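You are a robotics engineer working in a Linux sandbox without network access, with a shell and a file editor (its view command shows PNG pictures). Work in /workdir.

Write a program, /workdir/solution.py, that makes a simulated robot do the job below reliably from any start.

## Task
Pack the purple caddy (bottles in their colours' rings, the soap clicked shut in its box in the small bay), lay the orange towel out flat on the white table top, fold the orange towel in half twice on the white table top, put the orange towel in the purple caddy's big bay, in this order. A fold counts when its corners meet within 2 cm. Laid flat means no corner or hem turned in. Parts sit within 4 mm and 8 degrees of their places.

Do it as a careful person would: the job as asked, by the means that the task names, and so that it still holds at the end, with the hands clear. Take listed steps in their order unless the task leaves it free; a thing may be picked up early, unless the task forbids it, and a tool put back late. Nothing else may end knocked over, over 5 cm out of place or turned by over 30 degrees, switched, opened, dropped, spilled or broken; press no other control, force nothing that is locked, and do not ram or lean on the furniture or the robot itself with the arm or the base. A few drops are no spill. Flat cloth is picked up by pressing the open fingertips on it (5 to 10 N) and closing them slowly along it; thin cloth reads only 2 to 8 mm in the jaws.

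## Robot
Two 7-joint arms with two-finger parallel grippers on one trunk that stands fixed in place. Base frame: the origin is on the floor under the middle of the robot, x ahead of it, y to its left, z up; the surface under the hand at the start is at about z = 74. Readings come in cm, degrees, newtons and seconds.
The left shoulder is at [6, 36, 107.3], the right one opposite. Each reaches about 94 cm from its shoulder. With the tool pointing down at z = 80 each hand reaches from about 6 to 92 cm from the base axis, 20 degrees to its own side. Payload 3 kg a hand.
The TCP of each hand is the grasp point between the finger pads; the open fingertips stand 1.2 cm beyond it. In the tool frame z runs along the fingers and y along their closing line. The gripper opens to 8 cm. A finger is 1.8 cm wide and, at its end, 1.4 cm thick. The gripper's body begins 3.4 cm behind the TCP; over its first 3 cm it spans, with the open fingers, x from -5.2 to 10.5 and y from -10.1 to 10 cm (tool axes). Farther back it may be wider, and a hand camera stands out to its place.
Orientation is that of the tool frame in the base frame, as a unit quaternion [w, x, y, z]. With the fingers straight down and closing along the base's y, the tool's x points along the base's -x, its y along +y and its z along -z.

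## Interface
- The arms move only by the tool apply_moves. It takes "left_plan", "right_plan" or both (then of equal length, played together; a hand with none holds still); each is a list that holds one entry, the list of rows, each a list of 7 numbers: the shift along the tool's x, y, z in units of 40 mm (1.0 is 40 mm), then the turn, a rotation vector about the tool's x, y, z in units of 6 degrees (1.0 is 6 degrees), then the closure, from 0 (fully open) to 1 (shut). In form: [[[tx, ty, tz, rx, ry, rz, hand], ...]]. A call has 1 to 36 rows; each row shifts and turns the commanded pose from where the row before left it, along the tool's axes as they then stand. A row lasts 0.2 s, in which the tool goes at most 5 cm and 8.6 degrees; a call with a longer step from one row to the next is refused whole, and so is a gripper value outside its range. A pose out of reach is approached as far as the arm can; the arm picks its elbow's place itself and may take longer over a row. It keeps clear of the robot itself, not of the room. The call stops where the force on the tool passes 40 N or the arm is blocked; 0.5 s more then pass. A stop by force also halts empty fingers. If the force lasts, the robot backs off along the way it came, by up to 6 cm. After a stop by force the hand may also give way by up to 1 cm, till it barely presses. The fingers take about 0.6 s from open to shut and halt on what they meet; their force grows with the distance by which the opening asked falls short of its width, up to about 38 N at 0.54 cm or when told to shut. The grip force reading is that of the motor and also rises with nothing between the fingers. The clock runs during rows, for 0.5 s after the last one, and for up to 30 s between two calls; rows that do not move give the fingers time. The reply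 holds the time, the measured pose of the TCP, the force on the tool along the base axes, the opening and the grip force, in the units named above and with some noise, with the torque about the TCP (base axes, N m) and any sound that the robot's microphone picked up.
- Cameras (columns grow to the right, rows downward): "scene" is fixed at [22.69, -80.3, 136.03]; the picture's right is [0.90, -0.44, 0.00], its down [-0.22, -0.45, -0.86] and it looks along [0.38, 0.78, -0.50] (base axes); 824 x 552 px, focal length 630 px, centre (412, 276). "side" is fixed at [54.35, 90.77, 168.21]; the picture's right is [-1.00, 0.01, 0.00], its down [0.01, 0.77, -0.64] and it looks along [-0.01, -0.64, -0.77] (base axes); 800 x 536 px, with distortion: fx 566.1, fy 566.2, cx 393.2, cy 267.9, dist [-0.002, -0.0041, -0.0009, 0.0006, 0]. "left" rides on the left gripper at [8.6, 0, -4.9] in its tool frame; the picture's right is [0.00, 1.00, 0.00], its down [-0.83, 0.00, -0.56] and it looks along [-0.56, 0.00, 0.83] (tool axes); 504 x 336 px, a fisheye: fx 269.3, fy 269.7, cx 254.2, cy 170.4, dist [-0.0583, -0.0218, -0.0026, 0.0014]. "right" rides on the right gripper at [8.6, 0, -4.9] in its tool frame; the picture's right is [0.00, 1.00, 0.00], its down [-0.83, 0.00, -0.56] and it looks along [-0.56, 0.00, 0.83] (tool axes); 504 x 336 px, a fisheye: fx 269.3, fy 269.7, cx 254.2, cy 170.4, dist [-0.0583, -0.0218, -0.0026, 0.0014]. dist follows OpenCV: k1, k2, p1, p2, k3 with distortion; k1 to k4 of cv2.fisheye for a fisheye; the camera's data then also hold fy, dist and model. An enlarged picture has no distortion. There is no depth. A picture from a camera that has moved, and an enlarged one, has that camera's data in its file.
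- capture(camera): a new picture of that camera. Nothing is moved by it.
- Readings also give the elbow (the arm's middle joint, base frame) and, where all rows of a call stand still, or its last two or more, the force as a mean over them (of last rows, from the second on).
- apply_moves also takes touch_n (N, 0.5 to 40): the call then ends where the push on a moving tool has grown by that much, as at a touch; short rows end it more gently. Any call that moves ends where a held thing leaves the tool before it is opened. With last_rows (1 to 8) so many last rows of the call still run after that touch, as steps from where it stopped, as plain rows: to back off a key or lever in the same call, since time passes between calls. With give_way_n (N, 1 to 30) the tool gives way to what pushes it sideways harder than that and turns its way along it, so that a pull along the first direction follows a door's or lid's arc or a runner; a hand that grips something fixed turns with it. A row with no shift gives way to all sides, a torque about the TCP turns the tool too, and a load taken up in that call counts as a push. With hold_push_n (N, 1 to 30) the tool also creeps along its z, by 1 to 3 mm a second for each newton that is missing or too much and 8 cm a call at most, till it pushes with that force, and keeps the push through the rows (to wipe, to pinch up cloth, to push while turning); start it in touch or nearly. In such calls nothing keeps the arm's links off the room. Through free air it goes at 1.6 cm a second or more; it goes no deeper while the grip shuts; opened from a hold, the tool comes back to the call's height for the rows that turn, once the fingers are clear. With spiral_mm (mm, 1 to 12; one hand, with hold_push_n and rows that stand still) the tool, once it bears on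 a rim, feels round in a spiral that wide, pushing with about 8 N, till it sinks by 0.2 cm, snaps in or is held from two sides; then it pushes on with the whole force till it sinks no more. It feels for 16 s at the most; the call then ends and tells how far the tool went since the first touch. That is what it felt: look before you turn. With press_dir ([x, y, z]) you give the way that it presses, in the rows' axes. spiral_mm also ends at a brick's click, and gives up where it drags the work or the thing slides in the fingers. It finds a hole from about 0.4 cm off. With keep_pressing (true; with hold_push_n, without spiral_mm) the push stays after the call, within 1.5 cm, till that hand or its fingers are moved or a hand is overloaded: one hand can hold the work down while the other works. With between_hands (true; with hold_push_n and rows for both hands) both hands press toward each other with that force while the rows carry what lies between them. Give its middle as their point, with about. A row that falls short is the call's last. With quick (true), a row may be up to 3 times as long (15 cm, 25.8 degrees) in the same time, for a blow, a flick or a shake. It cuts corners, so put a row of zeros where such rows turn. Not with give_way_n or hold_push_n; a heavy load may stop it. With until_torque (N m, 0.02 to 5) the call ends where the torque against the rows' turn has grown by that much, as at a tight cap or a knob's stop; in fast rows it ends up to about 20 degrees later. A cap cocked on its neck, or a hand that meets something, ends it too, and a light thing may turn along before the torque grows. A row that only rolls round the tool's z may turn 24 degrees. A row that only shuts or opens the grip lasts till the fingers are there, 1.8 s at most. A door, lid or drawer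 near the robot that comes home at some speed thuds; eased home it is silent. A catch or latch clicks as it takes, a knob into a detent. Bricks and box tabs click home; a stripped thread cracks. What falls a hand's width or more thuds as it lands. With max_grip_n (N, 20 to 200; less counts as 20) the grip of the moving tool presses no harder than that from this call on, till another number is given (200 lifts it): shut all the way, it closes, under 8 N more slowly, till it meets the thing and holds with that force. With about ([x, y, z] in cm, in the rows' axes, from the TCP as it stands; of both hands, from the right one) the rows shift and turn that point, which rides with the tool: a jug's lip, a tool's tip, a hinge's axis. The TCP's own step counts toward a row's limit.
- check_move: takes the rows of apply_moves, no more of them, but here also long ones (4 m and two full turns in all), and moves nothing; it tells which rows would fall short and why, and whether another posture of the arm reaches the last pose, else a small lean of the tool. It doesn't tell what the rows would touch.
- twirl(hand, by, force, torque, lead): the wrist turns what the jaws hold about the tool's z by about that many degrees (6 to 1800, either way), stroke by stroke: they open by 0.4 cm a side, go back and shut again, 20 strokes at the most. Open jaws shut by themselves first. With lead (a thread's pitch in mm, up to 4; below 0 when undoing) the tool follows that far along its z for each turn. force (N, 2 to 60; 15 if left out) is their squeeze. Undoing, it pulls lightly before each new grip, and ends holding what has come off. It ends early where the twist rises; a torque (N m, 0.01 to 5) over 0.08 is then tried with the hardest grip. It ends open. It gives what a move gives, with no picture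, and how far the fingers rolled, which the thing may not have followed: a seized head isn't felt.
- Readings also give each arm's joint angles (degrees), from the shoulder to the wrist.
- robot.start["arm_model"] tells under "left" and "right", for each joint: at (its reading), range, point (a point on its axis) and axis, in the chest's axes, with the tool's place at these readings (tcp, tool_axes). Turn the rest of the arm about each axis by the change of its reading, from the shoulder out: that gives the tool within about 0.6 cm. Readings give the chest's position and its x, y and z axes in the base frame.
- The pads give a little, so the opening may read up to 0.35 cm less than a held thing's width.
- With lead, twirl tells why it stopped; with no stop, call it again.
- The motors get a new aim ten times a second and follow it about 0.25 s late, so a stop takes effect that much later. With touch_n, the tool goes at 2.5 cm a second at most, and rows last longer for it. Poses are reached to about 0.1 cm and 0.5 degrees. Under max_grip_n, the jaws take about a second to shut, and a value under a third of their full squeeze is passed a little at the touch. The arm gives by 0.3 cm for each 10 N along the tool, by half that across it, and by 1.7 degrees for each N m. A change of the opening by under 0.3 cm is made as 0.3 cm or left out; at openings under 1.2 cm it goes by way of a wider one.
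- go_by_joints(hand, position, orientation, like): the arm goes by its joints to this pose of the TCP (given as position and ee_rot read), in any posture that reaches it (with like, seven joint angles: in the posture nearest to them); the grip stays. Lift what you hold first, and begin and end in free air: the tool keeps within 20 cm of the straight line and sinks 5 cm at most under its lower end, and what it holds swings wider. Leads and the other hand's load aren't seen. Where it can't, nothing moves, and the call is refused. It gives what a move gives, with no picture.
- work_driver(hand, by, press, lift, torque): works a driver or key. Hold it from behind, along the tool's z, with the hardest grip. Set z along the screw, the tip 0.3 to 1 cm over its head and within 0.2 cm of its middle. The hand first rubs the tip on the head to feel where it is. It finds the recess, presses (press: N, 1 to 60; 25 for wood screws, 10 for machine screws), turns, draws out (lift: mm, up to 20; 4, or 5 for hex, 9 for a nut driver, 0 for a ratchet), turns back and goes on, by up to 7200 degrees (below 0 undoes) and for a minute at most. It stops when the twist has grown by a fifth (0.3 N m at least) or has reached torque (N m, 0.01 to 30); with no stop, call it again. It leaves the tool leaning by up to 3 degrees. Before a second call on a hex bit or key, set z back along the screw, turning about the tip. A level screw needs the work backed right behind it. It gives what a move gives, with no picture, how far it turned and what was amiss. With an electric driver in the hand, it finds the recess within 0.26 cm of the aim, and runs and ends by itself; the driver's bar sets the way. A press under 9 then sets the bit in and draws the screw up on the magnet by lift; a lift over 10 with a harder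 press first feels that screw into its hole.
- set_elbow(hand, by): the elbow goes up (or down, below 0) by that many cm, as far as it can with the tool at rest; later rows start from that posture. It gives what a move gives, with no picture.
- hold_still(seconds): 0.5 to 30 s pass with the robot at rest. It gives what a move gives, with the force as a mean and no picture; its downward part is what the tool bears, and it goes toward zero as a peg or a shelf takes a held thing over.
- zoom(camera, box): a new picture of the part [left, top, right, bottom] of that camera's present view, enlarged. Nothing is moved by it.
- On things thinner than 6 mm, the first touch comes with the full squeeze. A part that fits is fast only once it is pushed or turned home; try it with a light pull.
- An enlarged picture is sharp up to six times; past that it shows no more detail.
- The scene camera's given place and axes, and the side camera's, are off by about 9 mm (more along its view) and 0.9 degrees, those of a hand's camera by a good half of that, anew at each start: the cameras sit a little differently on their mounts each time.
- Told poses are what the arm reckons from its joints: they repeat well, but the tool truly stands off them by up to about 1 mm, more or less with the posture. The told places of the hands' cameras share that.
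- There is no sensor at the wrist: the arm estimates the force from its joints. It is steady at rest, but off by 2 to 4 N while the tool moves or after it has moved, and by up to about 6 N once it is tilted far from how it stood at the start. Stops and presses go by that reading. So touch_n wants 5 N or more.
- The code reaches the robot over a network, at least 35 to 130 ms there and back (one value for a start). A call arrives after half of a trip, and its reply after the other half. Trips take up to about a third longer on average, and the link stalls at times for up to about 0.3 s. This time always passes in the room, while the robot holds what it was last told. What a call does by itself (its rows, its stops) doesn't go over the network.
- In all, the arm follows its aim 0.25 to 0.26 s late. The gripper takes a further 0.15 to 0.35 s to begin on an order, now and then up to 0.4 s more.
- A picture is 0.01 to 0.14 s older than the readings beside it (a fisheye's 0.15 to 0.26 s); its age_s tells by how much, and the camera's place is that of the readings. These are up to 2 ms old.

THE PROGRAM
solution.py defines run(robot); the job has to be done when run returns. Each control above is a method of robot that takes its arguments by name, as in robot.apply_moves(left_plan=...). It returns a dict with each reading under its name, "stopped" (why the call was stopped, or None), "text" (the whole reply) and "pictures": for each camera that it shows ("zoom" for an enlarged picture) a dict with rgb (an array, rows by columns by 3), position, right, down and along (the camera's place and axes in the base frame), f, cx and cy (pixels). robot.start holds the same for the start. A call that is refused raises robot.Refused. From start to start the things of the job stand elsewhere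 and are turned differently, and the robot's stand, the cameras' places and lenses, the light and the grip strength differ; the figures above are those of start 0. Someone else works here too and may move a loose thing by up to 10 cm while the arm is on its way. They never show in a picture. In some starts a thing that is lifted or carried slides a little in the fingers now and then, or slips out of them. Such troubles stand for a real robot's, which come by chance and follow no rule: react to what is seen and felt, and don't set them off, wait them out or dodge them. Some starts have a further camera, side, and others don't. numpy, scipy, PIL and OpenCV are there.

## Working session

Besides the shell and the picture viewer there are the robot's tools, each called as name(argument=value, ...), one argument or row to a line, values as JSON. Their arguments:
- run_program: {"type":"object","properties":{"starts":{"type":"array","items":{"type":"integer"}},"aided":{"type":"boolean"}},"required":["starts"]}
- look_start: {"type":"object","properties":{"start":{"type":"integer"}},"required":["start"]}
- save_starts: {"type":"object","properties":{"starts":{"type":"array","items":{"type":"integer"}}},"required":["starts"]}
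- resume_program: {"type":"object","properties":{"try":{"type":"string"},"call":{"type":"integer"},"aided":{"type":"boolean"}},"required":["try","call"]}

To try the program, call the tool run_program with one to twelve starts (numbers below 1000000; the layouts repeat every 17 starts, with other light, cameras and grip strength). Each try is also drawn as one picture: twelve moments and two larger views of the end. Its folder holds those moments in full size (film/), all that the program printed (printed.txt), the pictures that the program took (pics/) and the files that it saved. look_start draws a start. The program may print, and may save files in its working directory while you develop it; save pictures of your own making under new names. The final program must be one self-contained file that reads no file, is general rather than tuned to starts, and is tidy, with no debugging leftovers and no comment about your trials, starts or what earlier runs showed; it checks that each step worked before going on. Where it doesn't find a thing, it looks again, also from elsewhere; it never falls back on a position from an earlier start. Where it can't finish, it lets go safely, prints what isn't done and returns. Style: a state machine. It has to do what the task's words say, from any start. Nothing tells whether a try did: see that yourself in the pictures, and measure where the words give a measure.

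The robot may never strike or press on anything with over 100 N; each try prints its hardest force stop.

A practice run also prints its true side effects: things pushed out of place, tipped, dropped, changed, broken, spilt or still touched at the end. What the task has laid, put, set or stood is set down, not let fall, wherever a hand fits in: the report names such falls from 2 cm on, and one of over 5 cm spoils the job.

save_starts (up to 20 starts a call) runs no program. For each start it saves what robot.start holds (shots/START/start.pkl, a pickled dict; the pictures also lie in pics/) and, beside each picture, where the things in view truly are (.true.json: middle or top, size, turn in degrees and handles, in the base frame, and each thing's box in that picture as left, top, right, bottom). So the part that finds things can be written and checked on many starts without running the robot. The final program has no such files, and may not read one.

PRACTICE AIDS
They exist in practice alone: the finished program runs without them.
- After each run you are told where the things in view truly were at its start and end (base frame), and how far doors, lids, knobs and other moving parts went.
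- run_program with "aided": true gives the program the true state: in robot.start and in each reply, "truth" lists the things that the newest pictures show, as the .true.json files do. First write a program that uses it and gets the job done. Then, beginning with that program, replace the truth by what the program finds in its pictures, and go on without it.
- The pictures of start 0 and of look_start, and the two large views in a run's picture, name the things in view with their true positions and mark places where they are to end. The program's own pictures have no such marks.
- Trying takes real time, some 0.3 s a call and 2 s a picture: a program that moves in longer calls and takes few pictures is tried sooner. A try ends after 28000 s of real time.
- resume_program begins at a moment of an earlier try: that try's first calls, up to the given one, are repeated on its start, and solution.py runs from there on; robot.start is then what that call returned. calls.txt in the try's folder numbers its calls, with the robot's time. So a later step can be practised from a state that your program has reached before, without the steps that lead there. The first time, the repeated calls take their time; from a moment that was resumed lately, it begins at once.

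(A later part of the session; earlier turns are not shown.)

```bash
cd /workdir; cat dev/core.py dev/hands.py
```

```text
"""Pack the caddy, then spread, fold and stow the towel.

Lengths are in cm and angles in degrees, in the robot's base frame.
"""
from dataclasses import dataclass, field, replace
from enum import Enum, auto

import cv2
import numpy as np
from scipy import ndimage
from scipy.optimize import least_squares
from scipy.spatial.transform import Rotation

HANDS = ("left", "right")
SIDE = {"left": 1.0, "right": -1.0}
OTHER = {"left": "right", "right": "left"}
SHOULDER = {h: np.array([6.0, 36.0 * SIDE[h], 107.3]) for h in HANDS}
TABLE_Z = 74.0
TIP = 1.2                    # the fingertips stand this far beyond the TCP
FULL_OPENING = 8.0
UP = np.array([0.0, 0.0, 1.0])
FINGERS_DOWN = np.diag([-1.0, 1.0, -1.0])


class Setback(Exception):
    """A step did not work; the state machine looks again and goes on from there."""


# ---------------------------------------------------------------- geometry

def unit(v):
    v = np.asarray(v, float)
    return v / max(np.linalg.norm(v), 1e-9)


def norm(v):
    return float(np.linalg.norm(v))


def heading(v):
    return float(np.degrees(np.arctan2(v[1], v[0])))


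def direction(angle):
    return np.array([np.cos(np.radians(angle)), np.sin(np.radians(angle))])


def wrap(angle, period=360.0):
    return (angle + period / 2) % period - period / 2


def at(xy, z):
    return np.array([xy[0], xy[1], z], float)


def turn(rotvec):
    return Rotation.from_rotvec(np.asarray(rotvec, float), degrees=True).as_matrix()


def turn_z(angle):
    return turn([0.0, 0.0, angle])


@dataclass(frozen=True)
class Pose:
    """A tool pose: place, turn about the vertical, and the way the fingertips lean."""
    p: np.ndarray
    yaw: float = 0.0
    lean: np.ndarray = field(default_factory=lambda: np.zeros(2))

    @property
    def R(self):
        return turn([self.lean[1], -self.lean[0], 0.0]) @ turn_z(self.yaw) @ FINGERS_DOWN

    @staticmethod
    def of(p, R):
        z = R[:, 2]
        lean = unit(z[:2]) * np.degrees(np.arctan2(norm(z[:2]), -z[2]))
        level = turn([lean[1], -lean[0], 0.0]).T @ R
        return Pose(np.array(p, float), heading(-level[:, 0]), lean)

    def moved(self, shift):
        return replace(self, p=self.p + shift)

    def raised(self, height):
        return self.moved(UP * height)

    def at_height(self, z):
        return replace(self, p=at(self.p, z))

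    def spun(self, angle):
        return Pose(self.p, self.yaw + angle, turn_z(angle)[:2, :2] @ self.lean)

    def toward(self, other, s):
        return Pose(self.p + s * (other.p - self.p), self.yaw + s * (other.yaw - self.yaw),
                    self.lean + s * (other.lean - self.lean))


def wrist_roll(hand, pose):
    """The tool's turn, counted from the middle of the last joint's range."""
    middle = heading(pose.p - 20.7 * pose.R[:, 2] - SHOULDER[hand]) - 45.0 * SIDE[hand]
    return wrap(pose.yaw - middle), middle


def unwound(hand, pose):
    roll, middle = wrist_roll(hand, pose)
    return replace(pose, yaw=middle + roll)


def reach_margin(hand, pose):
    """How easily the arm takes this pose, in cm; below zero it does not."""
    z = pose.R[:, 2]
    back = SHOULDER[hand] - (pose.p - 20.7 * z)
    along = back @ z
    span = np.hypot(norm(back - along * z) - 8.8, along)
    across_trunk = -SIDE[hand] * heading(-back)
    return min(70.5 - span, (span - 14.0) / 3.0, (68.0 - across_trunk) / 2.0, (160.0 - abs(wrist_roll(hand, pose)[0])) / 3.0)


def leaned_out(hand, p, yaw, least=2.0):
    """A pose at p for carrying cloth: fingers down, or leaned away from the shoulder to get there."""
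    away = unit((np.asarray(p) - SHOULDER[hand])[:2])
    poses = [Pose(np.array(p, float), yaw, away * angle) for angle in range(0, 50, 5)]
    return next((q for q in poses if reach_margin(hand, q) >= least), poses[-1])


# ------------------------------------------------------------------- robot

class Arm:
    """The joints of one arm, after the model that the robot gives of itself."""

    def __init__(self, hand, model, chest):
        self.hand, self.rest, self.limits = hand, np.array(model["at"]), np.array(model["range"])
        self.axes = np.array([unit(axis) for axis in model["axis"]])
        self.points = np.array(model["point"] + [model["tcp"]]) + chest
        self.tool = Rotation.from_matrix(np.array(model["tool_axes"]).T).as_matrix()

    def forward(self, joints):
        """The tool's place and axes, and their rates with the joints."""
        R, axes, points = np.eye(3), [], [self.points[0]]
        turns = turn(self.axes * (joints - self.rest)[:, None])
        for axis, step, link in zip(self.axes, turns, np.diff(self.points, axis=0)):
            axes.append(R @ axis)
            R = R @ step
            points.append(points[-1] + R @ link)
        rates = np.cross(axes, points[-1] - np.array(points[:-1]))
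        return points[-1], R @ self.tool, np.hstack([rates / 30.0, axes]).T

    def posture(self, pose):
        """Joint angles for this pose with the elbow up and the arm as little twisted as can be."""
        pose, side = unwound(self.hand, pose), SIDE[self.hand]
        azimuth = heading(pose.p - 20.7 * pose.R[:, 2] - SHOULDER[self.hand])
        joints = np.array([-side * azimuth, 20.0, 0.0, 110.0, 0.0, 50.0, side * (pose.yaw - azimuth)])
        twist = np.diag([0.0, 0.0, 0.01, 0.0, 0.01, 0.0, 0.0])
        for _ in range(25):
            p, R, rates = self.forward(joints)
            error = np.r_[(pose.p - p) / 30.0, Rotation.from_matrix(pose.R @ R.T).as_rotvec()]
            change = np.linalg.lstsq(np.vstack([rates, twist, 0.02 * np.eye(7)]),
                                     np.r_[error, -twist @ np.radians(joints), np.zeros(7)], rcond=None)[0]
            joints = joints + np.degrees(change) * min(1.0, 0.4 / max(abs(change).max(), 1e-9))
        return joints


class Rig:
    """The two arms, driven by poses instead of rows."""

    def __init__(self, robot):
        self.robot = robot
        self.state = dict(robot.start)
        self.opening = {h: FULL_OPENING if self.width(h) > 1.5 else 0.0 for h in HANDS}
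        self.aim = {h: self.pose(h) for h in HANDS}
        self.sounds = ""
        self.mounts = {h: np.zeros(6) for h in HANDS}
        self.arms = {h: Arm(h, robot.start["arm_model"][h], robot.start["chest position"]) for h in HANDS}

    def pose(self, hand):
        w, x, y, z = self.state[hand + "_ee_rot"]
        R = Rotation.from_quat([x, y, z, w]).as_matrix()
        return unwound(hand, Pose.of(self.state[hand + "_position"], R))

    def width(self, hand):
        return self.state[hand + "_gripper_width"]

    def joints(self, hand):
        return np.array(self.state[hand + "_joint angles"])

    def force(self, hand):
        return np.array(self.state[hand + "_force"])

    def note(self, reply):
        self.state.update(reply)
        self.sounds += " ".join(line for line in reply["text"].lower().splitlines() if line.startswith("heard"))
        return reply

    def row(self, hand, a, b):
        Ra = a.R
        spin = Rotation.from_matrix(Ra.T @ b.R).as_rotvec(degrees=True)
        closure = max(0.0, 1.0 - self.opening[hand] / FULL_OPENING)
        return [float(v) for v in (*(Ra.T @ (b.p - a.p) / 4.0), *(spin / 6.0), closure)]

    def play(self, plans, **options):
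        """Runs the rows; returns why they stopped early, or None."""
        for first in range(0, len(next(iter(plans.values()))), 36):
            rows = {h + "_plan": [plan[first:first + 36]] for h, plan in plans.items()}
            reply = self.note(self.robot.apply_moves(**rows, **options))
            if reply["stopped"]:
                return reply["stopped"]
        return None

    def move(self, paths, step=4.5, **options):
        """Leads each hand through its poses, all hands in step."""
        paths = {h: [unwound(h, q) for q in (path if isinstance(path, list) else [path])]
                 for h, path in paths.items()}
        now = {h: self.aim[h] for h in paths}
        plans = {h: [] for h in paths}
        for k in range(len(next(iter(paths.values())))):
            count = max(max(norm(path[k].p - now[h].p) / step,
                            np.hypot(path[k].yaw - now[h].yaw, norm(path[k].lean - now[h].lean)) / 8.0)
                        for h, path in paths.items())
            count = max(1, int(np.ceil(count)))
            for h, path in paths.items():
                line = [now[h].toward(path[k], i / count) for i in range(count + 1)]
                plans[h] += [self.row(h, a, b) for a, b in zip(line, line[1:])]
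                now[h] = path[k]
        stopped = self.play(plans, **options)
        for h in paths:
            reached = self.pose(h)
            arrived = not stopped and norm(reached.p - now[h].p) < 0.6
            self.aim[h] = now[h] if arrived and "hold_push_n" not in options else reached
        return stopped

    def go(self, paths, step=4.5, **options):
        """A move through free air that has to arrive."""
        goals = {h: path[-1] if isinstance(path, list) else path for h, path in paths.items()}
        for attempt in (paths, goals):
            stopped = self.move(attempt, step, **options)
            if stopped or all(norm(self.pose(h).p - goal.p) < 1.0 for h, goal in goals.items()):
                break
        for h, goal in goals.items():
            if stopped or norm(self.pose(h).p - goal.p) > 1.5:
                raise Setback(f"the {h} hand did not get to {np.round(goal.p, 1)}: {stopped}")

    def untwist(self, hand, tolerance=20.0):
        """Brings the arm, which winds up on its ways, back to its plain posture. Only in free air."""
        pose = self.aim[hand]
        plain = self.arms[hand].posture(pose)
        if abs(plain - self.joints(hand)).max() > tolerance:
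            x, y, z, w = Rotation.from_matrix(pose.R).as_quat()
            try:
                self.note(self.robot.go_by_joints(hand=hand, position=pose.p.tolist(),
                                                  orientation=[w, x, y, z], like=plain.tolist()))
            except self.robot.Refused as refusal:
                print(f"the {hand} arm keeps its posture: {refusal}")

    def settle(self, hand, goal):
        """Takes out what is left between the tool and its goal."""
        for _ in range(2):
            error = goal.p - self.pose(hand).p
            if norm(error) < 0.04:
                break
            self.move({hand: replace(goal, p=self.aim[hand].p + error)})

    def grip(self, openings, rows=1, **options):
        """Drives the jaws to these openings, spread over so many rows."""
        plans = {}
        for h, opening in openings.items():
            steps = np.linspace(self.opening[h] if opening < self.opening[h] else self.width(h),
                                opening, rows + 1)[1:].clip(0.0, FULL_OPENING)
            plans[h] = [[0.0] * 6 + [float(1.0 - w / FULL_OPENING)] for w in steps]
            self.opening[h] = opening
        self.play(plans, **options)

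    def wait(self, seconds):
        self.note(self.robot.hold_still(seconds=seconds))

    def look(self, hand):
        """A picture from this hand's camera, taken once the arm has come to rest."""
        self.wait(0.5)
        picture = self.note(self.robot.capture(camera=hand))["pictures"][hand]
        return View(picture, self.mounts[hand], self.width(hand))


# --------------------------------------------------------------- the hands

GATE = {h: Pose(np.array([30.0, 48.0 * SIDE[h], 110.0]), 10.0 * SIDE[h]) for h in HANDS}
PARK = {h: Pose(np.array([18.0, 70.0 * SIDE[h], 110.0]), 30.0 * SIDE[h]) for h in HANDS}
FREE_Z = 93.0                 # an empty hand passes over everything at this height


class Hands:
    """Moves over the table, and taking and setting down rigid things."""

    def __init__(self, rig, world):
        self.rig, self.world = rig, world
        self.loads = {}               # hand: the thing that it holds

    def over_table(self, pose):
        """The nearest pose in which the hand can turn without passing the table's left edge."""
        return replace(pose, p=np.minimum(pose.p, [np.inf, self.world.high[1] - 9.0, np.inf]))

    def route(self, hand, goal):
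        """Up, round and down to the goal."""
        start = self.rig.aim[hand]
        across = arc(hand, self.over_table(start), self.over_table(goal), 8)
        return [pose.at_height(max(pose.p[2], FREE_Z)) for pose in [start] + across + [goal]] + [goal]

    def travel(self, hand, goal):
        rig = self.rig
        if self.parked(hand):
            rig.go({hand: GATE[hand]})
        if abs(rig.arms[hand].posture(rig.aim[hand]) - rig.joints(hand)).max() > 60.0:
            rig.go({hand: self.route(hand, self.home(hand))})
            rig.untwist(hand)
        rig.go({hand: self.route(hand, goal)})

    def home(self, hand):
        """A pose high over the table's near side in which the arm is at ease."""
        y = np.clip(self.rig.aim[hand].p[1], *sorted((SIDE[hand] * 5.0, SIDE[hand] * 45.0)))
        return Pose(np.array([45.0, min(y, self.world.high[1] - 18.0), 106.0]))

    def parked(self, hand):
        return norm(self.rig.aim[hand].p - PARK[hand].p) < 10.0

    def park(self, hand):
        if not self.parked(hand):
            self.travel(hand, GATE[hand])
            self.rig.go({hand: PARK[hand]})

    def take_turn(self, hand):
        self.park(OTHER[hand])

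    def take(self, name, plan_for):
        """Grips the thing, following it if it has been moved; returns the transfer that it was taken for."""
        rig, world = self.rig, self.world
        for _ in range(5):
            thing = world.loose[name]
            plan = plan_for(thing)
            hand, load = plan.hand, Load.of(thing, plan.take)
            log('take', name, hand, 'score', plan.score, plan.take.p, plan.take.yaw, plan.take.lean, '->', plan.put.p, plan.put.yaw, plan.put.lean)  # DBG
            self.take_turn(hand)
            rig.opening[hand] = FULL_OPENING
            self.travel(hand, plan.take.at_height(max(thing.hull[:, 2].max() + 6.5, 86.0)))
            found = world.follow(rig.look(hand), name, 12.0)
            report(rig, found, 'before the grip')  # DBG
            if found is None:
                raise Setback(f"the {name} is not where it was")
            in_place = norm(found.centre - thing.centre) < 1.0 and (thing.round or abs(wrap(found.yaw - thing.yaw, 180.0)) < 10.0)
            if in_place and self.grasp(hand, found, load.pose_for(found, plan.take)):
                self.loads[hand] = load
                del world.loose[name]
                return plan
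            self.let_go(hand)
        raise Setback(f"the {name} does not let itself be taken")

    def grasp(self, hand, thing, pose):
        """Feels the open fingers down round the thing and shuts them; tells whether they hold it."""
        rig, width = self.rig, grip_width(thing, pose)
        rig.opening[hand] = width + PLAY_TO_TAKE
        rig.go({hand: pose.at_height(thing.hull[:, 2].max() + TIP + 1.0)})
        if rig.move({hand: pose}, 0.5, touch_n=8.0):
            st(rig, 'MISS met something', [hand])  # DBG
            return False
        rig.settle(hand, pose)
        rig.grip({hand: 0.0})
        st(rig, 'gripped' if abs(rig.width(hand) - width) < 0.4 else 'MISS', [hand])  # DBG
        return abs(rig.width(hand) - width) < 0.4

    def check_grip(self, hand, width, name):
        if abs(self.rig.width(hand) - width) > 0.4:
            raise Setback(f"the jaws read {self.rig.width(hand):.1f} cm, not {width:.1f}, round the {name}")

    def carry(self, hand, goal, margin=1.8):
        """Lifts the load clear of all that is on its way and brings it to hover over the goal."""
        rig, load, width = self.rig, self.loads[hand], self.rig.width(hand)
        start, goal = rig.aim[hand], unwound(hand, goal)
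        spin = goal.yaw - start.yaw
        ends = [self.over_table(pose) if abs(spin) > 15.0 else pose for pose in (start, goal)]
        way = self.world.low_way(hand, load.thing, ends[0].p[:2], ends[1].p[:2])
        shares = np.linspace(0.0, 1.0, max(len(way), 2 + int(abs(spin) / 7.0)))
        way = np.array([np.interp(shares, np.linspace(0.0, 1.0, len(way)), column) for column in way.T]).T
        poses = [start] + [replace(start.spun(s * spin), p=at(xy, start.p[2])) for s, xy in zip(shares, way)] + [goal]
        poses = [start] + [a.toward(b, s) for a, b in zip(poses, poses[1:])
                           for s in np.linspace(0.0, 1.0, 2 + int(norm(b.p[:2] - a.p[:2]) / 3.0 + norm(b.lean - a.lean) / 8.0))[1:]]
        obstacles = self.world.obstacles()
        clouds = [np.vstack([hand_points(pose, width), load.at(pose).hull]) for pose in poses]
        height = margin + max(pose.p[2] + (obstacles.ground(cloud, 1.5) - cloud[:, 2]).max() for pose, cloud in zip(poses, clouds))
        log('   carry', len(poses), 'height', height - start.p[2])  # DBG
        rig.go({hand: [pose.at_height(height) for pose in poses]}, 2.5)
        self.check_grip(hand, width, load.thing.name)

    def lower(self, hand, pose, force=8.0, margin=1.8):
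        """Carries the load over its place and feels it down; returns by how much it stayed too high."""
        rig, width = self.rig, self.rig.width(hand)
        self.carry(hand, pose, margin)
        rig.settle(hand, pose.at_height(rig.aim[hand].p[2]))
        for _ in range(3):
            rig.move({hand: rig.aim[hand].at_height(pose.p[2] - 0.4)}, 0.3, touch_n=force)
            st(rig, 'lowered', [hand])  # DBG
            if rig.pose(hand).p[2] - pose.p[2] < 0.9:
                break
        self.check_grip(hand, width, self.loads[hand].thing.name)
        return rig.pose(hand).p[2] - pose.p[2]

    def release(self, hand):
        """Opens the fingers and draws them up; returns the thing where it was left."""
        rig = self.rig
        thing = self.loads.pop(hand).at(rig.pose(hand))
        rig.grip({hand: max(grip_width(thing, rig.pose(hand)), rig.width(hand)) + PLAY_TO_LEAVE})
        rig.go({hand: rig.aim[hand].at_height(max(thing.hull[:, 2].max() + 6.5, 86.0))}, 3.0)
        rig.opening[hand] = FULL_OPENING
        return thing

    def let_go(self, hand):
        """Sets down what the hand may still hold, on a free spot, and leaves the hand open and clear."""
        rig, world = self.rig, self.world
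        if hand in self.loads:
            load = self.loads[hand]
            thing = load.at(rig.aim[hand])
            if rig.width(hand) > 1.5:
                spot = world.free_spots(thing, thing.centre)[0]
                pose = load.pose_for(thing.on_table(), rig.aim[hand]) if thing.R[2, 2] > 0.8 else rig.aim[hand]
                pose = pose.moved(at(spot - thing.centre, TABLE_Z - load.at(pose).hull[:, 2].min()))
                self.lower(hand, pose, 6.0, 3.0)
            world.loose[thing.name] = self.release(hand)
        elif rig.aim[hand].p[2] < FREE_Z:
            rig.grip({hand: rig.width(hand) + 1.0})
            rig.go({hand: rig.aim[hand].at_height(FREE_Z)}, 3.0)
        rig.opening[hand] = FULL_OPENING

    def poke(self, thing):
        """Brings a hand over the thing; returns it and its pose with the fingertips on the thing's top."""
        obstacles, top = self.world.obstacles(thing.name), at(thing.centre, thing.hull[:, 2].max() + TIP)

        def ease(option):
            hand, pose = option
            room = min(reach_margin(hand, pose.raised(6.0)), obstacles.clearance(hand_points(pose, 1.0)), 1.5)
            return room - 0.5 * self.parked(hand) - 0.001 * abs(wrap(pose.yaw - self.rig.aim[hand].yaw))
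        hand, pose = max(((hand, leaned_out(hand, top, thing.yaw + spin)) for hand in HANDS
                          for spin in np.arange(0.0, 360.0, 45.0)), key=lambda option: ease(option) - 0.1 * norm(option[1].lean))
        self.take_turn(hand)
        if norm(self.rig.aim[hand].p - pose.p) > 8.0 or abs(wrap(pose.yaw - self.rig.aim[hand].yaw)) > 10.0:
            self.travel(hand, pose.raised(6.0))
        return hand, pose

    def drag(self, thing):
        """Draws a thing that is hemmed in toward free room, with the fingertips pressed on its top."""
        rig = self.rig
        pull = 5.0 * unit(at(self.world.free_spots(thing, (thing.centre + HANDY) / 2)[0] - thing.centre, 0.0))
        hand, pose = self.poke(thing)
        rig.opening[hand] = 1.0
        rig.go({hand: [pose.raised(5.0), pose.raised(2.0)]}, 1.0)
        if rig.move({hand: pose.raised(-2.0)}, 0.3, touch_n=6.0):
            rig.move({hand: [rig.aim[hand].raised(-0.1), rig.aim[hand].moved(pull - 0.1 * UP)]}, 0.4, touch_n=15.0)
```

```bash
cd /workdir; cat dev/dbg.py dev/x_setup.py dev/x_fold_hem.py; cat tl.sh fails.sh tm.py tz.py; ls runs | tail -20
```

```text
# ---- development helpers
import time as _time, pickle as _pickle
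_T0 = _time.time()
def log(*a):
    print('[%4.0f]' % (_time.time() - _T0), *[_r(x) for x in a], flush=True, file=_LOG)
_LOG = open('log.txt', 'a') if __name__ != 'lib' else None
def _r(x):
    if isinstance(x, np.ndarray): return np.round(x, 2).tolist()
    if isinstance(x, (list, tuple)): return [_r(y) for y in x]
    return round(float(x), 2) if isinstance(x, (float, np.floating)) else x
def truth(rig, cam='scene'):
    r = rig.robot.capture(camera=cam)
    return {t['name']: t for t in r.get('truth', [])}
def st(rig, tag, hands=HANDS):
    log(tag, rig.state['time_s'], *[f"{h[0]} {rig.state[h+'_position']} F{rig.state[h+'_force']} w{rig.width(h)} J{np.round(rig.state[h+'_joint angles']).astype(int).tolist()}" for h in hands], rig.sounds, rig.state.get('stopped') and rig.state['stopped'][:90])
_NAMES = {'red bottle': 'rinse bottle', 'green bottle': 'shampoo bottle', 'soap': 'soap bar', 'soap box': 'soap box', 'lid': 'soap box lid', 'caddy': 'bath caddy'}
def true_of(rig, name):
    return {t['name']: t for t in rig.state.get('truth') or []}.get(_NAMES.get(name, name))
def report(rig, thing, tag):
    t = thing and true_of(rig, thing.name)
    if not t: return
    c = thing.place(UP * t['size'][2] / 2)
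    log('   error', thing.name, tag, c - t['centre'], 'yaw', 0. if thing.round else wrap(thing.yaw - t['yaw'] - 90 * (thing.name == 'caddy'), 180.), 'true tilt', t.get('tilt'), 'at', t['centre'])
_SHOWN = [0]
def show(rig, cloths, tag):
    t = true_of(rig, 'orange towel')
    ims = []
    for c in cloths:
        ch = c.chart
        im = (ch.rgb * 1.1).clip(0, 255).astype(np.uint8) // np.where(ch.seen, 1, 2).astype(np.uint8)[..., None]
        im = np.ascontiguousarray(im)
        cv2.drawContours(im, cv2.findContours(c.mask.astype(np.uint8), cv2.RETR_LIST, 1)[0], -1, (0, 0, 0), 1)
        px = lambda xy: tuple(int(v) for v in ((np.asarray(xy) - ch.low) / ch.cell)[::-1])
        for tip in c.tips(): cv2.line(im, px(tip.p), px(tip.p + 4 * tip.inward), (0, 0, 255), 2)
        for k, p in enumerate(t['own_corners'] if t else []):
            cv2.circle(im, px(ch.cast(np.array([p], float))[0]), 5, [(255, 0, 0), (0, 200, 0), (0, 160, 255), (255, 0, 255)][k], 2)
        ims.append(im[::-1, ::-1])
    _SHOWN[0] += 1
    cv2.imwrite('t%02d_%s.png' % (_SHOWN[0], tag), np.hstack(ims)[..., ::-1])
    if tag == 'over':
        c = list(cloths)[0]; s = c.sheet()
        log('  cloth', _SHOWN[0], 'share', c.share, 'whole', c.whole, 'sides', s.sides, 'gaps', [c.gap(p) for p in s.corners], 'corners', s.corners,
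            'TRUE', t and (t.get('lies_open'), t['top_z'], t['own_corners']))
def true_corners(rig, tag):
    t = true_of(rig, 'orange towel')
    if t: log('   TRUE', tag, t['own_corners'], t.get('lies_open'), t['top_z'])

def setup(robot, folder):
    job = Job(robot); rig, world = job.rig, job.world
    rig.mounts, world.low, world.high, p, yaw, world.rings = _pickle.load(open(f'/workdir/runs/{folder}/world.pkl', 'rb'))
    world.caddy = CADDY.standing(p, yaw); world.loose = {}; world.towel = []
    job.surveyed = job.clicked = job.packed = True
    job.fingers.holding = [h for h in HANDS if rig.opening[h] == 0.0]
    return job

import json as _json
def corners_of(rig, cam='scene'):
    return np.array(truth(rig, cam)['orange towel']['own_corners'])
_Z = [0]
def peek(rig, p, tag, size=16.0):
    v = View(rig.robot.start['pictures']['scene'] if 'scene' in rig.robot.start['pictures'] else rig.robot.capture(camera='scene')['pictures']['scene'])
    px, _ = v.project(np.array(p)); r = size * v.focal[0] / norm(v.p - p)
    z = rig.robot.zoom(camera='scene', box=[int(px[0] - r), int(px[1] - r * .7), int(px[0] + r), int(px[1] + r * .7)])
    _Z[0] += 1
    cv2.imwrite('z%02d.png' % _Z[0], z['pictures']['zoom']['rgb'][..., ::-1])
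    t = [t for t in z['truth'] if t['name'] == 'orange towel'][0]['own_corners']
    log(tag, rig.pose('left').p, t)

def variant():
    todo = _json.load(open('/workdir/variants.json'))
    _json.dump(todo[1:], open('/workdir/variants.json', 'w'))
    log('VARIANT', todo[0])
    return todo[0]

def run(robot):
    V = variant()
    job = setup(robot, V.get('world', '041_start10')); rig, sp, f, fo = job.rig, job.spreading, job.fingers, job.folding
    sheet = f.look('left', CLOTH_Z + 0.5).sheet()
    f.travel({"right": f.aside("right")})
    way, side, hand = -sheet.left, -sheet.ahead, 'left'
    t0 = corners_of(rig); log('strip', t0)
    corner = sheet.near('left')
    def pose(c): return Pose(at(c + V['grip'] * way - TOWEL_WIDTH / 4 * side, TOUCH_Z), heading(-side), V['lean'] * way)
    f.travel({hand: pose(corner).at_height(HOVER_Z)})
    corner = fo.sight(hand, corner, (-way, side), CLOTH_Z + 0.35)
    f.pinch({hand: pose(corner)}, sink=V.get('sink', 0.6))
    jaws = rig.width(hand); t = corners_of(rig); meet = t[np.argsort(t[:, 1])[:2], :2].mean(axis=0)
    start = replace(rig.aim[hand], lean=np.zeros(2))
    end = Pose(at(meet - (V['grip'] + 3.25 + 1.0) * way - TOWEL_WIDTH / 4 * side, V.get('z', 77.85)), start.yaw, -V.get('tilt', 0.) * way)
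    f.carry([{hand: start.toward(end, (1 - np.cos(np.pi * s)) / 2).raised(12 * np.sin(np.pi * s))} for s in np.linspace(.1, 1, 10)], 2.0)
    rig.settle(hand, end)
    see = (lambda tag: peek(rig, end.p - [0, 2, 2], tag)) if V.get('see') else (lambda tag: None)
    see('over')
    f.open([hand], V['open'], 1)
    see('open')
    q = rig.aim[hand]
    if V.get('see'):
        for far, rise in V['path']:
            rig.go({hand: q.moved(at(far * way, rise))}, V.get('step', 1.0)); see(f'{far} {rise}')
    else:
        rig.go({hand: [q.moved(at(far * way, rise)) for far, rise in V['path']]}, V.get('step', 1.0))
    f.lift_off([hand])
    t = corners_of(rig)
    low = np.argsort(t0[:, 1])
    log('RESULT', V, 'jaws', jaws, 'moved ends', t[low[2:]] - at(t[low[:2], :2].mean(axis=0), 74), 'kept', t[low[:2]] - at(meet, 74))
#!/bin/bash
# usage: tl.sh RUN START [width] : towel part of the log, shortened
sed -n '/PACKED/,$p' runs/$1_start$2/log.txt | sed -E 's/ J\[[^]]*\]//g; s/heard: snap//; s/ None$//; s/, /,/g' | cut -c1-${3:-200}
#!/bin/bash
# usage: fails.sh RUN [n]
for d in runs/$1_start*; do echo "== $d"; grep -h "SETBACK\|MISS" $d/log.txt | head -${2:-3} | cut -c1-${3:-190}; done
import sys,glob,cv2,numpy as np,os
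# tm.py RUN kinds start... : the towel pictures of each start in a row (kinds: far|close|all)
rows=[]
for s in sys.argv[3:]:
    fs=sorted(glob.glob(f'runs/{sys.argv[1]}_start{s}/t[0-9]*.png'))
    fs=[f for f in fs if sys.argv[2]=='all' or sys.argv[2] in f]
    ims=[cv2.resize(cv2.imread(f)[60:, 20:400],(220,184),interpolation=cv2.INTER_AREA) for f in fs]
    for f,i in zip(fs,ims): cv2.putText(i,s+':'+os.path.basename(f)[1:3],(3,14),0,0.5,(0,0,255),2)
    rows+=[ims[k:k+9] for k in range(0,len(ims),9)]
n=max(map(len,rows))
cv2.imwrite('/tmp/m.png',np.vstack([np.hstack(r+[r[0]*0]*(n-len(r))) for r in rows]))
import cv2,sys,glob,numpy as np
ims=[]
for a in sys.argv[2:]:
    s,k=a.split(':')
    f=glob.glob(f'runs/{sys.argv[1]}_start{s}/t{int(k):02d}_*.png')[0]
    im=cv2.imread(f)[130:360,40:380]
    im=cv2.resize(im,None,fx=1.7,fy=1.7,interpolation=cv2.INTER_CUBIC); cv2.putText(im,a,(3,20),0,0.7,(0,0,255),2); ims.append(im)
while len(ims)%3: ims.append(ims[0]*0)
cv2.imwrite('/tmp/m.png',np.vstack([np.hstack(ims[k:k+3]) for k in range(0,len(ims),3)]))
041_start0
041_start1
041_start10
041_start15
041_start3
041_start6
041_start7
041_start8
042_start15
043_start10
044_start10
045_start10
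046_start10
047_start10
048_start10
049_start10
050_start10
051_start10
052_start10
053_start10
```

```bash
cd /workdir; grep -h RESULT runs/*/log.txt | cut -c1-400; cat > variants.json <<'E'
[{"lean":3,"grip":1.8,"open":5,"path":[[4,0.5],[8,1.5]],"step":0.4},
 {"lean":3,"grip":2.5,"open":5,"path":[[4,0.5],[9,1.5]],"step":0.4},
 {"lean":3,"grip":1.8,"open":3.5,"path":[[3,0.5],[8,1.5]],"step":0.4}]
E
tail -3 solution.py | cut -c1-150
```

```text
[  63] RESULT {'lean': 3, 'grip': 2.5, 'open': 2.8, 'see': 1, 'path': [[1.5, 0.5], [3, 1], [5, 2], [7, 3]]} jaws moved ends [[0.35, -1.0, 1.4], [0.75, 0.3, 2.0]] kept [[-0.3, -0.25, 1.2], [0.0, 0.15, 0.3]]
[  83] RESULT {'lean': 0, 'grip': 2.5, 'open': 2.8, 'see': 1, 'path': [[1.5, 0.5], [3, 1], [5, 2], [7, 3]]} jaws moved ends [[0.05, -0.9, 1.6], [0.55, 7.3, 4.6]] kept [[-0.35, -0.25, 1.0], [-0.05, 0.15, 0.3]]
[  69] RESULT {'off': 0, 'open': 6.5, 'see': 1, 'lay': [[2, 15], [14, 4.0]], 'release': 3, 'path': [[3, 1], [5, 3]]} [[2.35, -2.55, 2.2], [1.05, -2.25, 1.0], [-3.45, 6.15, 0.3], [0.05, -1.35, 0.4]] spread 10.46
[  59] RESULT {'lean': 3, 'grip': 1.3, 'open': 2.8, 'path': [[3, 0.5], [7, 1.5]]} jaws 0.94 moved ends [[0.7, -1.25, 1.3], [0.9, -0.35, 2.3]] kept [[-0.2, -2.05, 1.2], [0.0, -1.75, 0.3]]
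[  62] RESULT {'lean': 3, 'grip': 0.7, 'open': 2.8, 'path': [[3, 0.5], [7, 1.5]]} jaws 0.9 moved ends [[0.65, -4.8, 0.3], [0.75, -4.0, 1.2]] kept [[-0.4, -0.8, 1.1], [-0.1, -0.4, 0.3]]
[  57] RESULT {'lean': 3, 'grip': 1.3, 'open': 5, 'path': [[4, 0.5], [8, 1.5]]} jaws 0.9 moved ends [[0.35, -0.15, 1.6], [0.45, 0.85, 2.3]] kept [[-0.25, 0.1, 1.1], [0.05, 0.4, 0.3]]
[  57] RESULT {'lean': 3, 'grip': 2.5, 'open': 2.8, 'path': [[3, 0.5], [8, 1.5]], 'step': 0.4} jaws 0.82 moved ends [[0.35, -0.8, 1.4], [0.65, 0.4, 2.0]] kept [[-0.3, -0.3, 1.1], [0.0, 0.1, 0.3]]
    t = corners_of(rig)
    low = np.argsort(t0[:, 1])
    log('RESULT', V, 'jaws', jaws, 'moved ends', t[low[2:]] - at(t[low[:2], :2].mean(axis=0), 74), 'kept', t[low[:2]] - at(meet, 74))
```

resume_program(
  try="041_start10",
  call=309,
  aided=true,
)

```text
start 10: the program ran to its end; ended at 659 s after 21 calls; force stops 0; side effects: none; picture: runs/054_start10/film.png
truly, at the start (base frame, cm): soap box middle [36.3, 16.4, 75.8], turned 89.0 degrees; soap bar middle [48.9, 10.4, 75.7], turned -120.0 degrees; shampoo bottle middle [27.6, 19.6, 79.5], turned 165.0 degrees; rinse bottle middle [61.0, 9.2, 79.5], turned -73.0 degrees; soap box lid middle [33.1, 4.7, 75.3], turned -167.0 degrees; orange towel middle [50.8, -20.5, 76.6], its own corners [[43.9, -11.3, 74.8], [51.8, -19.5, 74.3], [60.9, -31.7, 74.3], [45.8, -13.0, 78.8]], 22% lying open; white table top top [58.5, -17.5, 74.0], turned -90.0 degrees; purple caddy's big bay top [51.4, -50.0, 74.5], turned -90.0 degrees; bath caddy middle [48.0, -50.0, 76.9], turned -90.0 degrees; floor fan vanes middle [58.8, 51.9, 99.0], turned to 0.0 degrees (shut 0.0, open 180.0)
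truly, at the end (base frame, cm): soap box middle [31.6, -43.8, 76.3], turned -90.0 degrees; shampoo bottle middle [31.7, -51.7, 80.0], turned 156.0 degrees; rinse bottle middle [31.5, -58.2, 80.0], turned -152.0 degrees; soap box lid middle [31.6, -43.8, 78.9], turned 90.0 degrees; orange towel middle [54.4, -13.9, 75.3], its own corners [[49.4, -25.7, 76.0], [49.5, -23.9, 76.4], [48.3, -25.0, 74.3], [48.5, -25.1, 75.8]], 26% lying open; white table top top [58.5, -17.5, 74.0], turned -90.0 degrees; purple caddy's big bay top [51.4, -50.0, 74.5], turned -90.0 degrees; bath caddy middle [48.0, -50.0, 76.9], turned -90.0 degrees
truly, parts that move: floor fan vanes turns from 0 (shut) to 180 (open) degrees: 0 at the start, 0 to 0 on the way, 0 at the end
```

resume_program(
  try="041_start10",
  call=309,
  aided=true,
)

```text
start 10: the program ran to its end; ended at 659 s after 21 calls; force stops 0; side effects: none; picture: runs/055_start10/film.png
truly, at the start (base frame, cm): soap box middle [36.3, 16.4, 75.8], turned 89.0 degrees; soap bar middle [48.9, 10.4, 75.7], turned -120.0 degrees; shampoo bottle middle [27.6, 19.6, 79.5], turned 165.0 degrees; rinse bottle middle [61.0, 9.2, 79.5], turned -73.0 degrees; soap box lid middle [33.1, 4.7, 75.3], turned -167.0 degrees; orange towel middle [50.8, -20.5, 76.6], its own corners [[43.9, -11.3, 74.8], [51.8, -19.5, 74.3], [60.9, -31.7, 74.3], [45.8, -13.0, 78.8]], 22% lying open; white table top top [58.5, -17.5, 74.0], turned -90.0 degrees; purple caddy's big bay top [51.4, -50.0, 74.5], turned -90.0 degrees; bath caddy middle [48.0, -50.0, 76.9], turned -90.0 degrees; floor fan vanes middle [58.8, 51.9, 99.0], turned to 0.0 degrees (shut 0.0, open 180.0)
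truly, at the end (base frame, cm): soap box middle [31.6, -43.8, 76.3], turned -90.0 degrees; shampoo bottle middle [31.7, -51.7, 80.0], turned 156.0 degrees; rinse bottle middle [31.5, -58.2, 80.0], turned -152.0 degrees; soap box lid middle [31.6, -43.8, 78.9], turned 90.0 degrees; orange towel middle [54.2, -14.5, 75.2], its own corners [[48.5, -26.4, 75.4], [49.0, -25.1, 76.0], [48.2, -25.2, 74.3], [47.9, -25.6, 75.2]], 27% lying open; white table top top [58.5, -17.5, 74.0], turned -90.0 degrees; purple caddy's big bay top [51.4, -50.0, 74.5], turned -90.0 degrees; bath caddy middle [48.0, -50.0, 76.9], turned -90.0 degrees
truly, parts that move: floor fan vanes turns from 0 (shut) to 180 (open) degrees: 0 at the start, 0 to 0 on the way, 0 at the end
```

resume_program(
  try="041_start10",
  call=309,
  aided=true,
)

```text
start 10: the program ran to its end; ended at 658 s after 21 calls; force stops 0; side effects: none; picture: runs/056_start10/film.png
truly, at the start (base frame, cm): soap box middle [36.3, 16.4, 75.8], turned 89.0 degrees; soap bar middle [48.9, 10.4, 75.7], turned -120.0 degrees; shampoo bottle middle [27.6, 19.6, 79.5], turned 165.0 degrees; rinse bottle middle [61.0, 9.2, 79.5], turned -73.0 degrees; soap box lid middle [33.1, 4.7, 75.3], turned -167.0 degrees; orange towel middle [50.8, -20.5, 76.6], its own corners [[43.9, -11.3, 74.8], [51.8, -19.5, 74.3], [60.9, -31.7, 74.3], [45.8, -13.0, 78.8]], 22% lying open; white table top top [58.5, -17.5, 74.0], turned -90.0 degrees; purple caddy's big bay top [51.4, -50.0, 74.5], turned -90.0 degrees; bath caddy middle [48.0, -50.0, 76.9], turned -90.0 degrees; floor fan vanes middle [58.8, 51.9, 99.0], turned to 0.0 degrees (shut 0.0, open 180.0)
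truly, at the end (base frame, cm): soap box middle [31.6, -43.8, 76.3], turned -90.0 degrees; shampoo bottle middle [31.7, -51.7, 80.0], turned 156.0 degrees; rinse bottle middle [31.5, -58.2, 80.0], turned -152.0 degrees; soap box lid middle [31.6, -43.8, 78.9], turned 90.0 degrees; orange towel middle [54.4, -13.9, 75.2], its own corners [[48.8, -25.1, 75.8], [48.9, -24.0, 76.3], [48.1, -24.9, 74.3], [48.0, -25.2, 75.6]], 26% lying open; white table top top [58.5, -17.5, 74.0], turned -90.0 degrees; purple caddy's big bay top [51.4, -50.0, 74.5], turned -90.0 degrees; bath caddy middle [48.0, -50.0, 76.9], turned -90.0 degrees
truly, parts that move: floor fan vanes turns from 0 (shut) to 180 (open) degrees: 0 at the start, 0 to 0 on the way, 0 at the end
```

```bash
cd /workdir; grep -h RESULT runs/05[4-9]*/log.txt | cut -c1-400
```

```text
[  51] RESULT {'lean': 3, 'grip': 1.8, 'open': 5, 'path': [[4, 0.5], [8, 1.5]], 'step': 0.4} jaws 0.74 moved ends [[1.0, -0.65, 2.0], [1.1, 1.15, 2.4]] kept [[0.05, 0.1, 1.8], [-0.15, 0.2, 0.3]]
[  55] RESULT {'lean': 3, 'grip': 2.5, 'open': 5, 'path': [[4, 0.5], [9, 1.5]], 'step': 0.4} jaws 0.82 moved ends [[0.45, -1.0, 1.4], [0.95, 0.3, 2.0]] kept [[-0.3, -0.25, 1.2], [0.0, 0.15, 0.3]]
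[  46] RESULT {'lean': 3, 'grip': 1.8, 'open': 3.5, 'path': [[3, 0.5], [8, 1.5]], 'step': 0.4} jaws 0.86 moved ends [[0.75, -0.05, 1.8], [0.85, 1.05, 2.3]] kept [[-0.25, 0.05, 1.6], [-0.15, 0.35, 0.3]]
```

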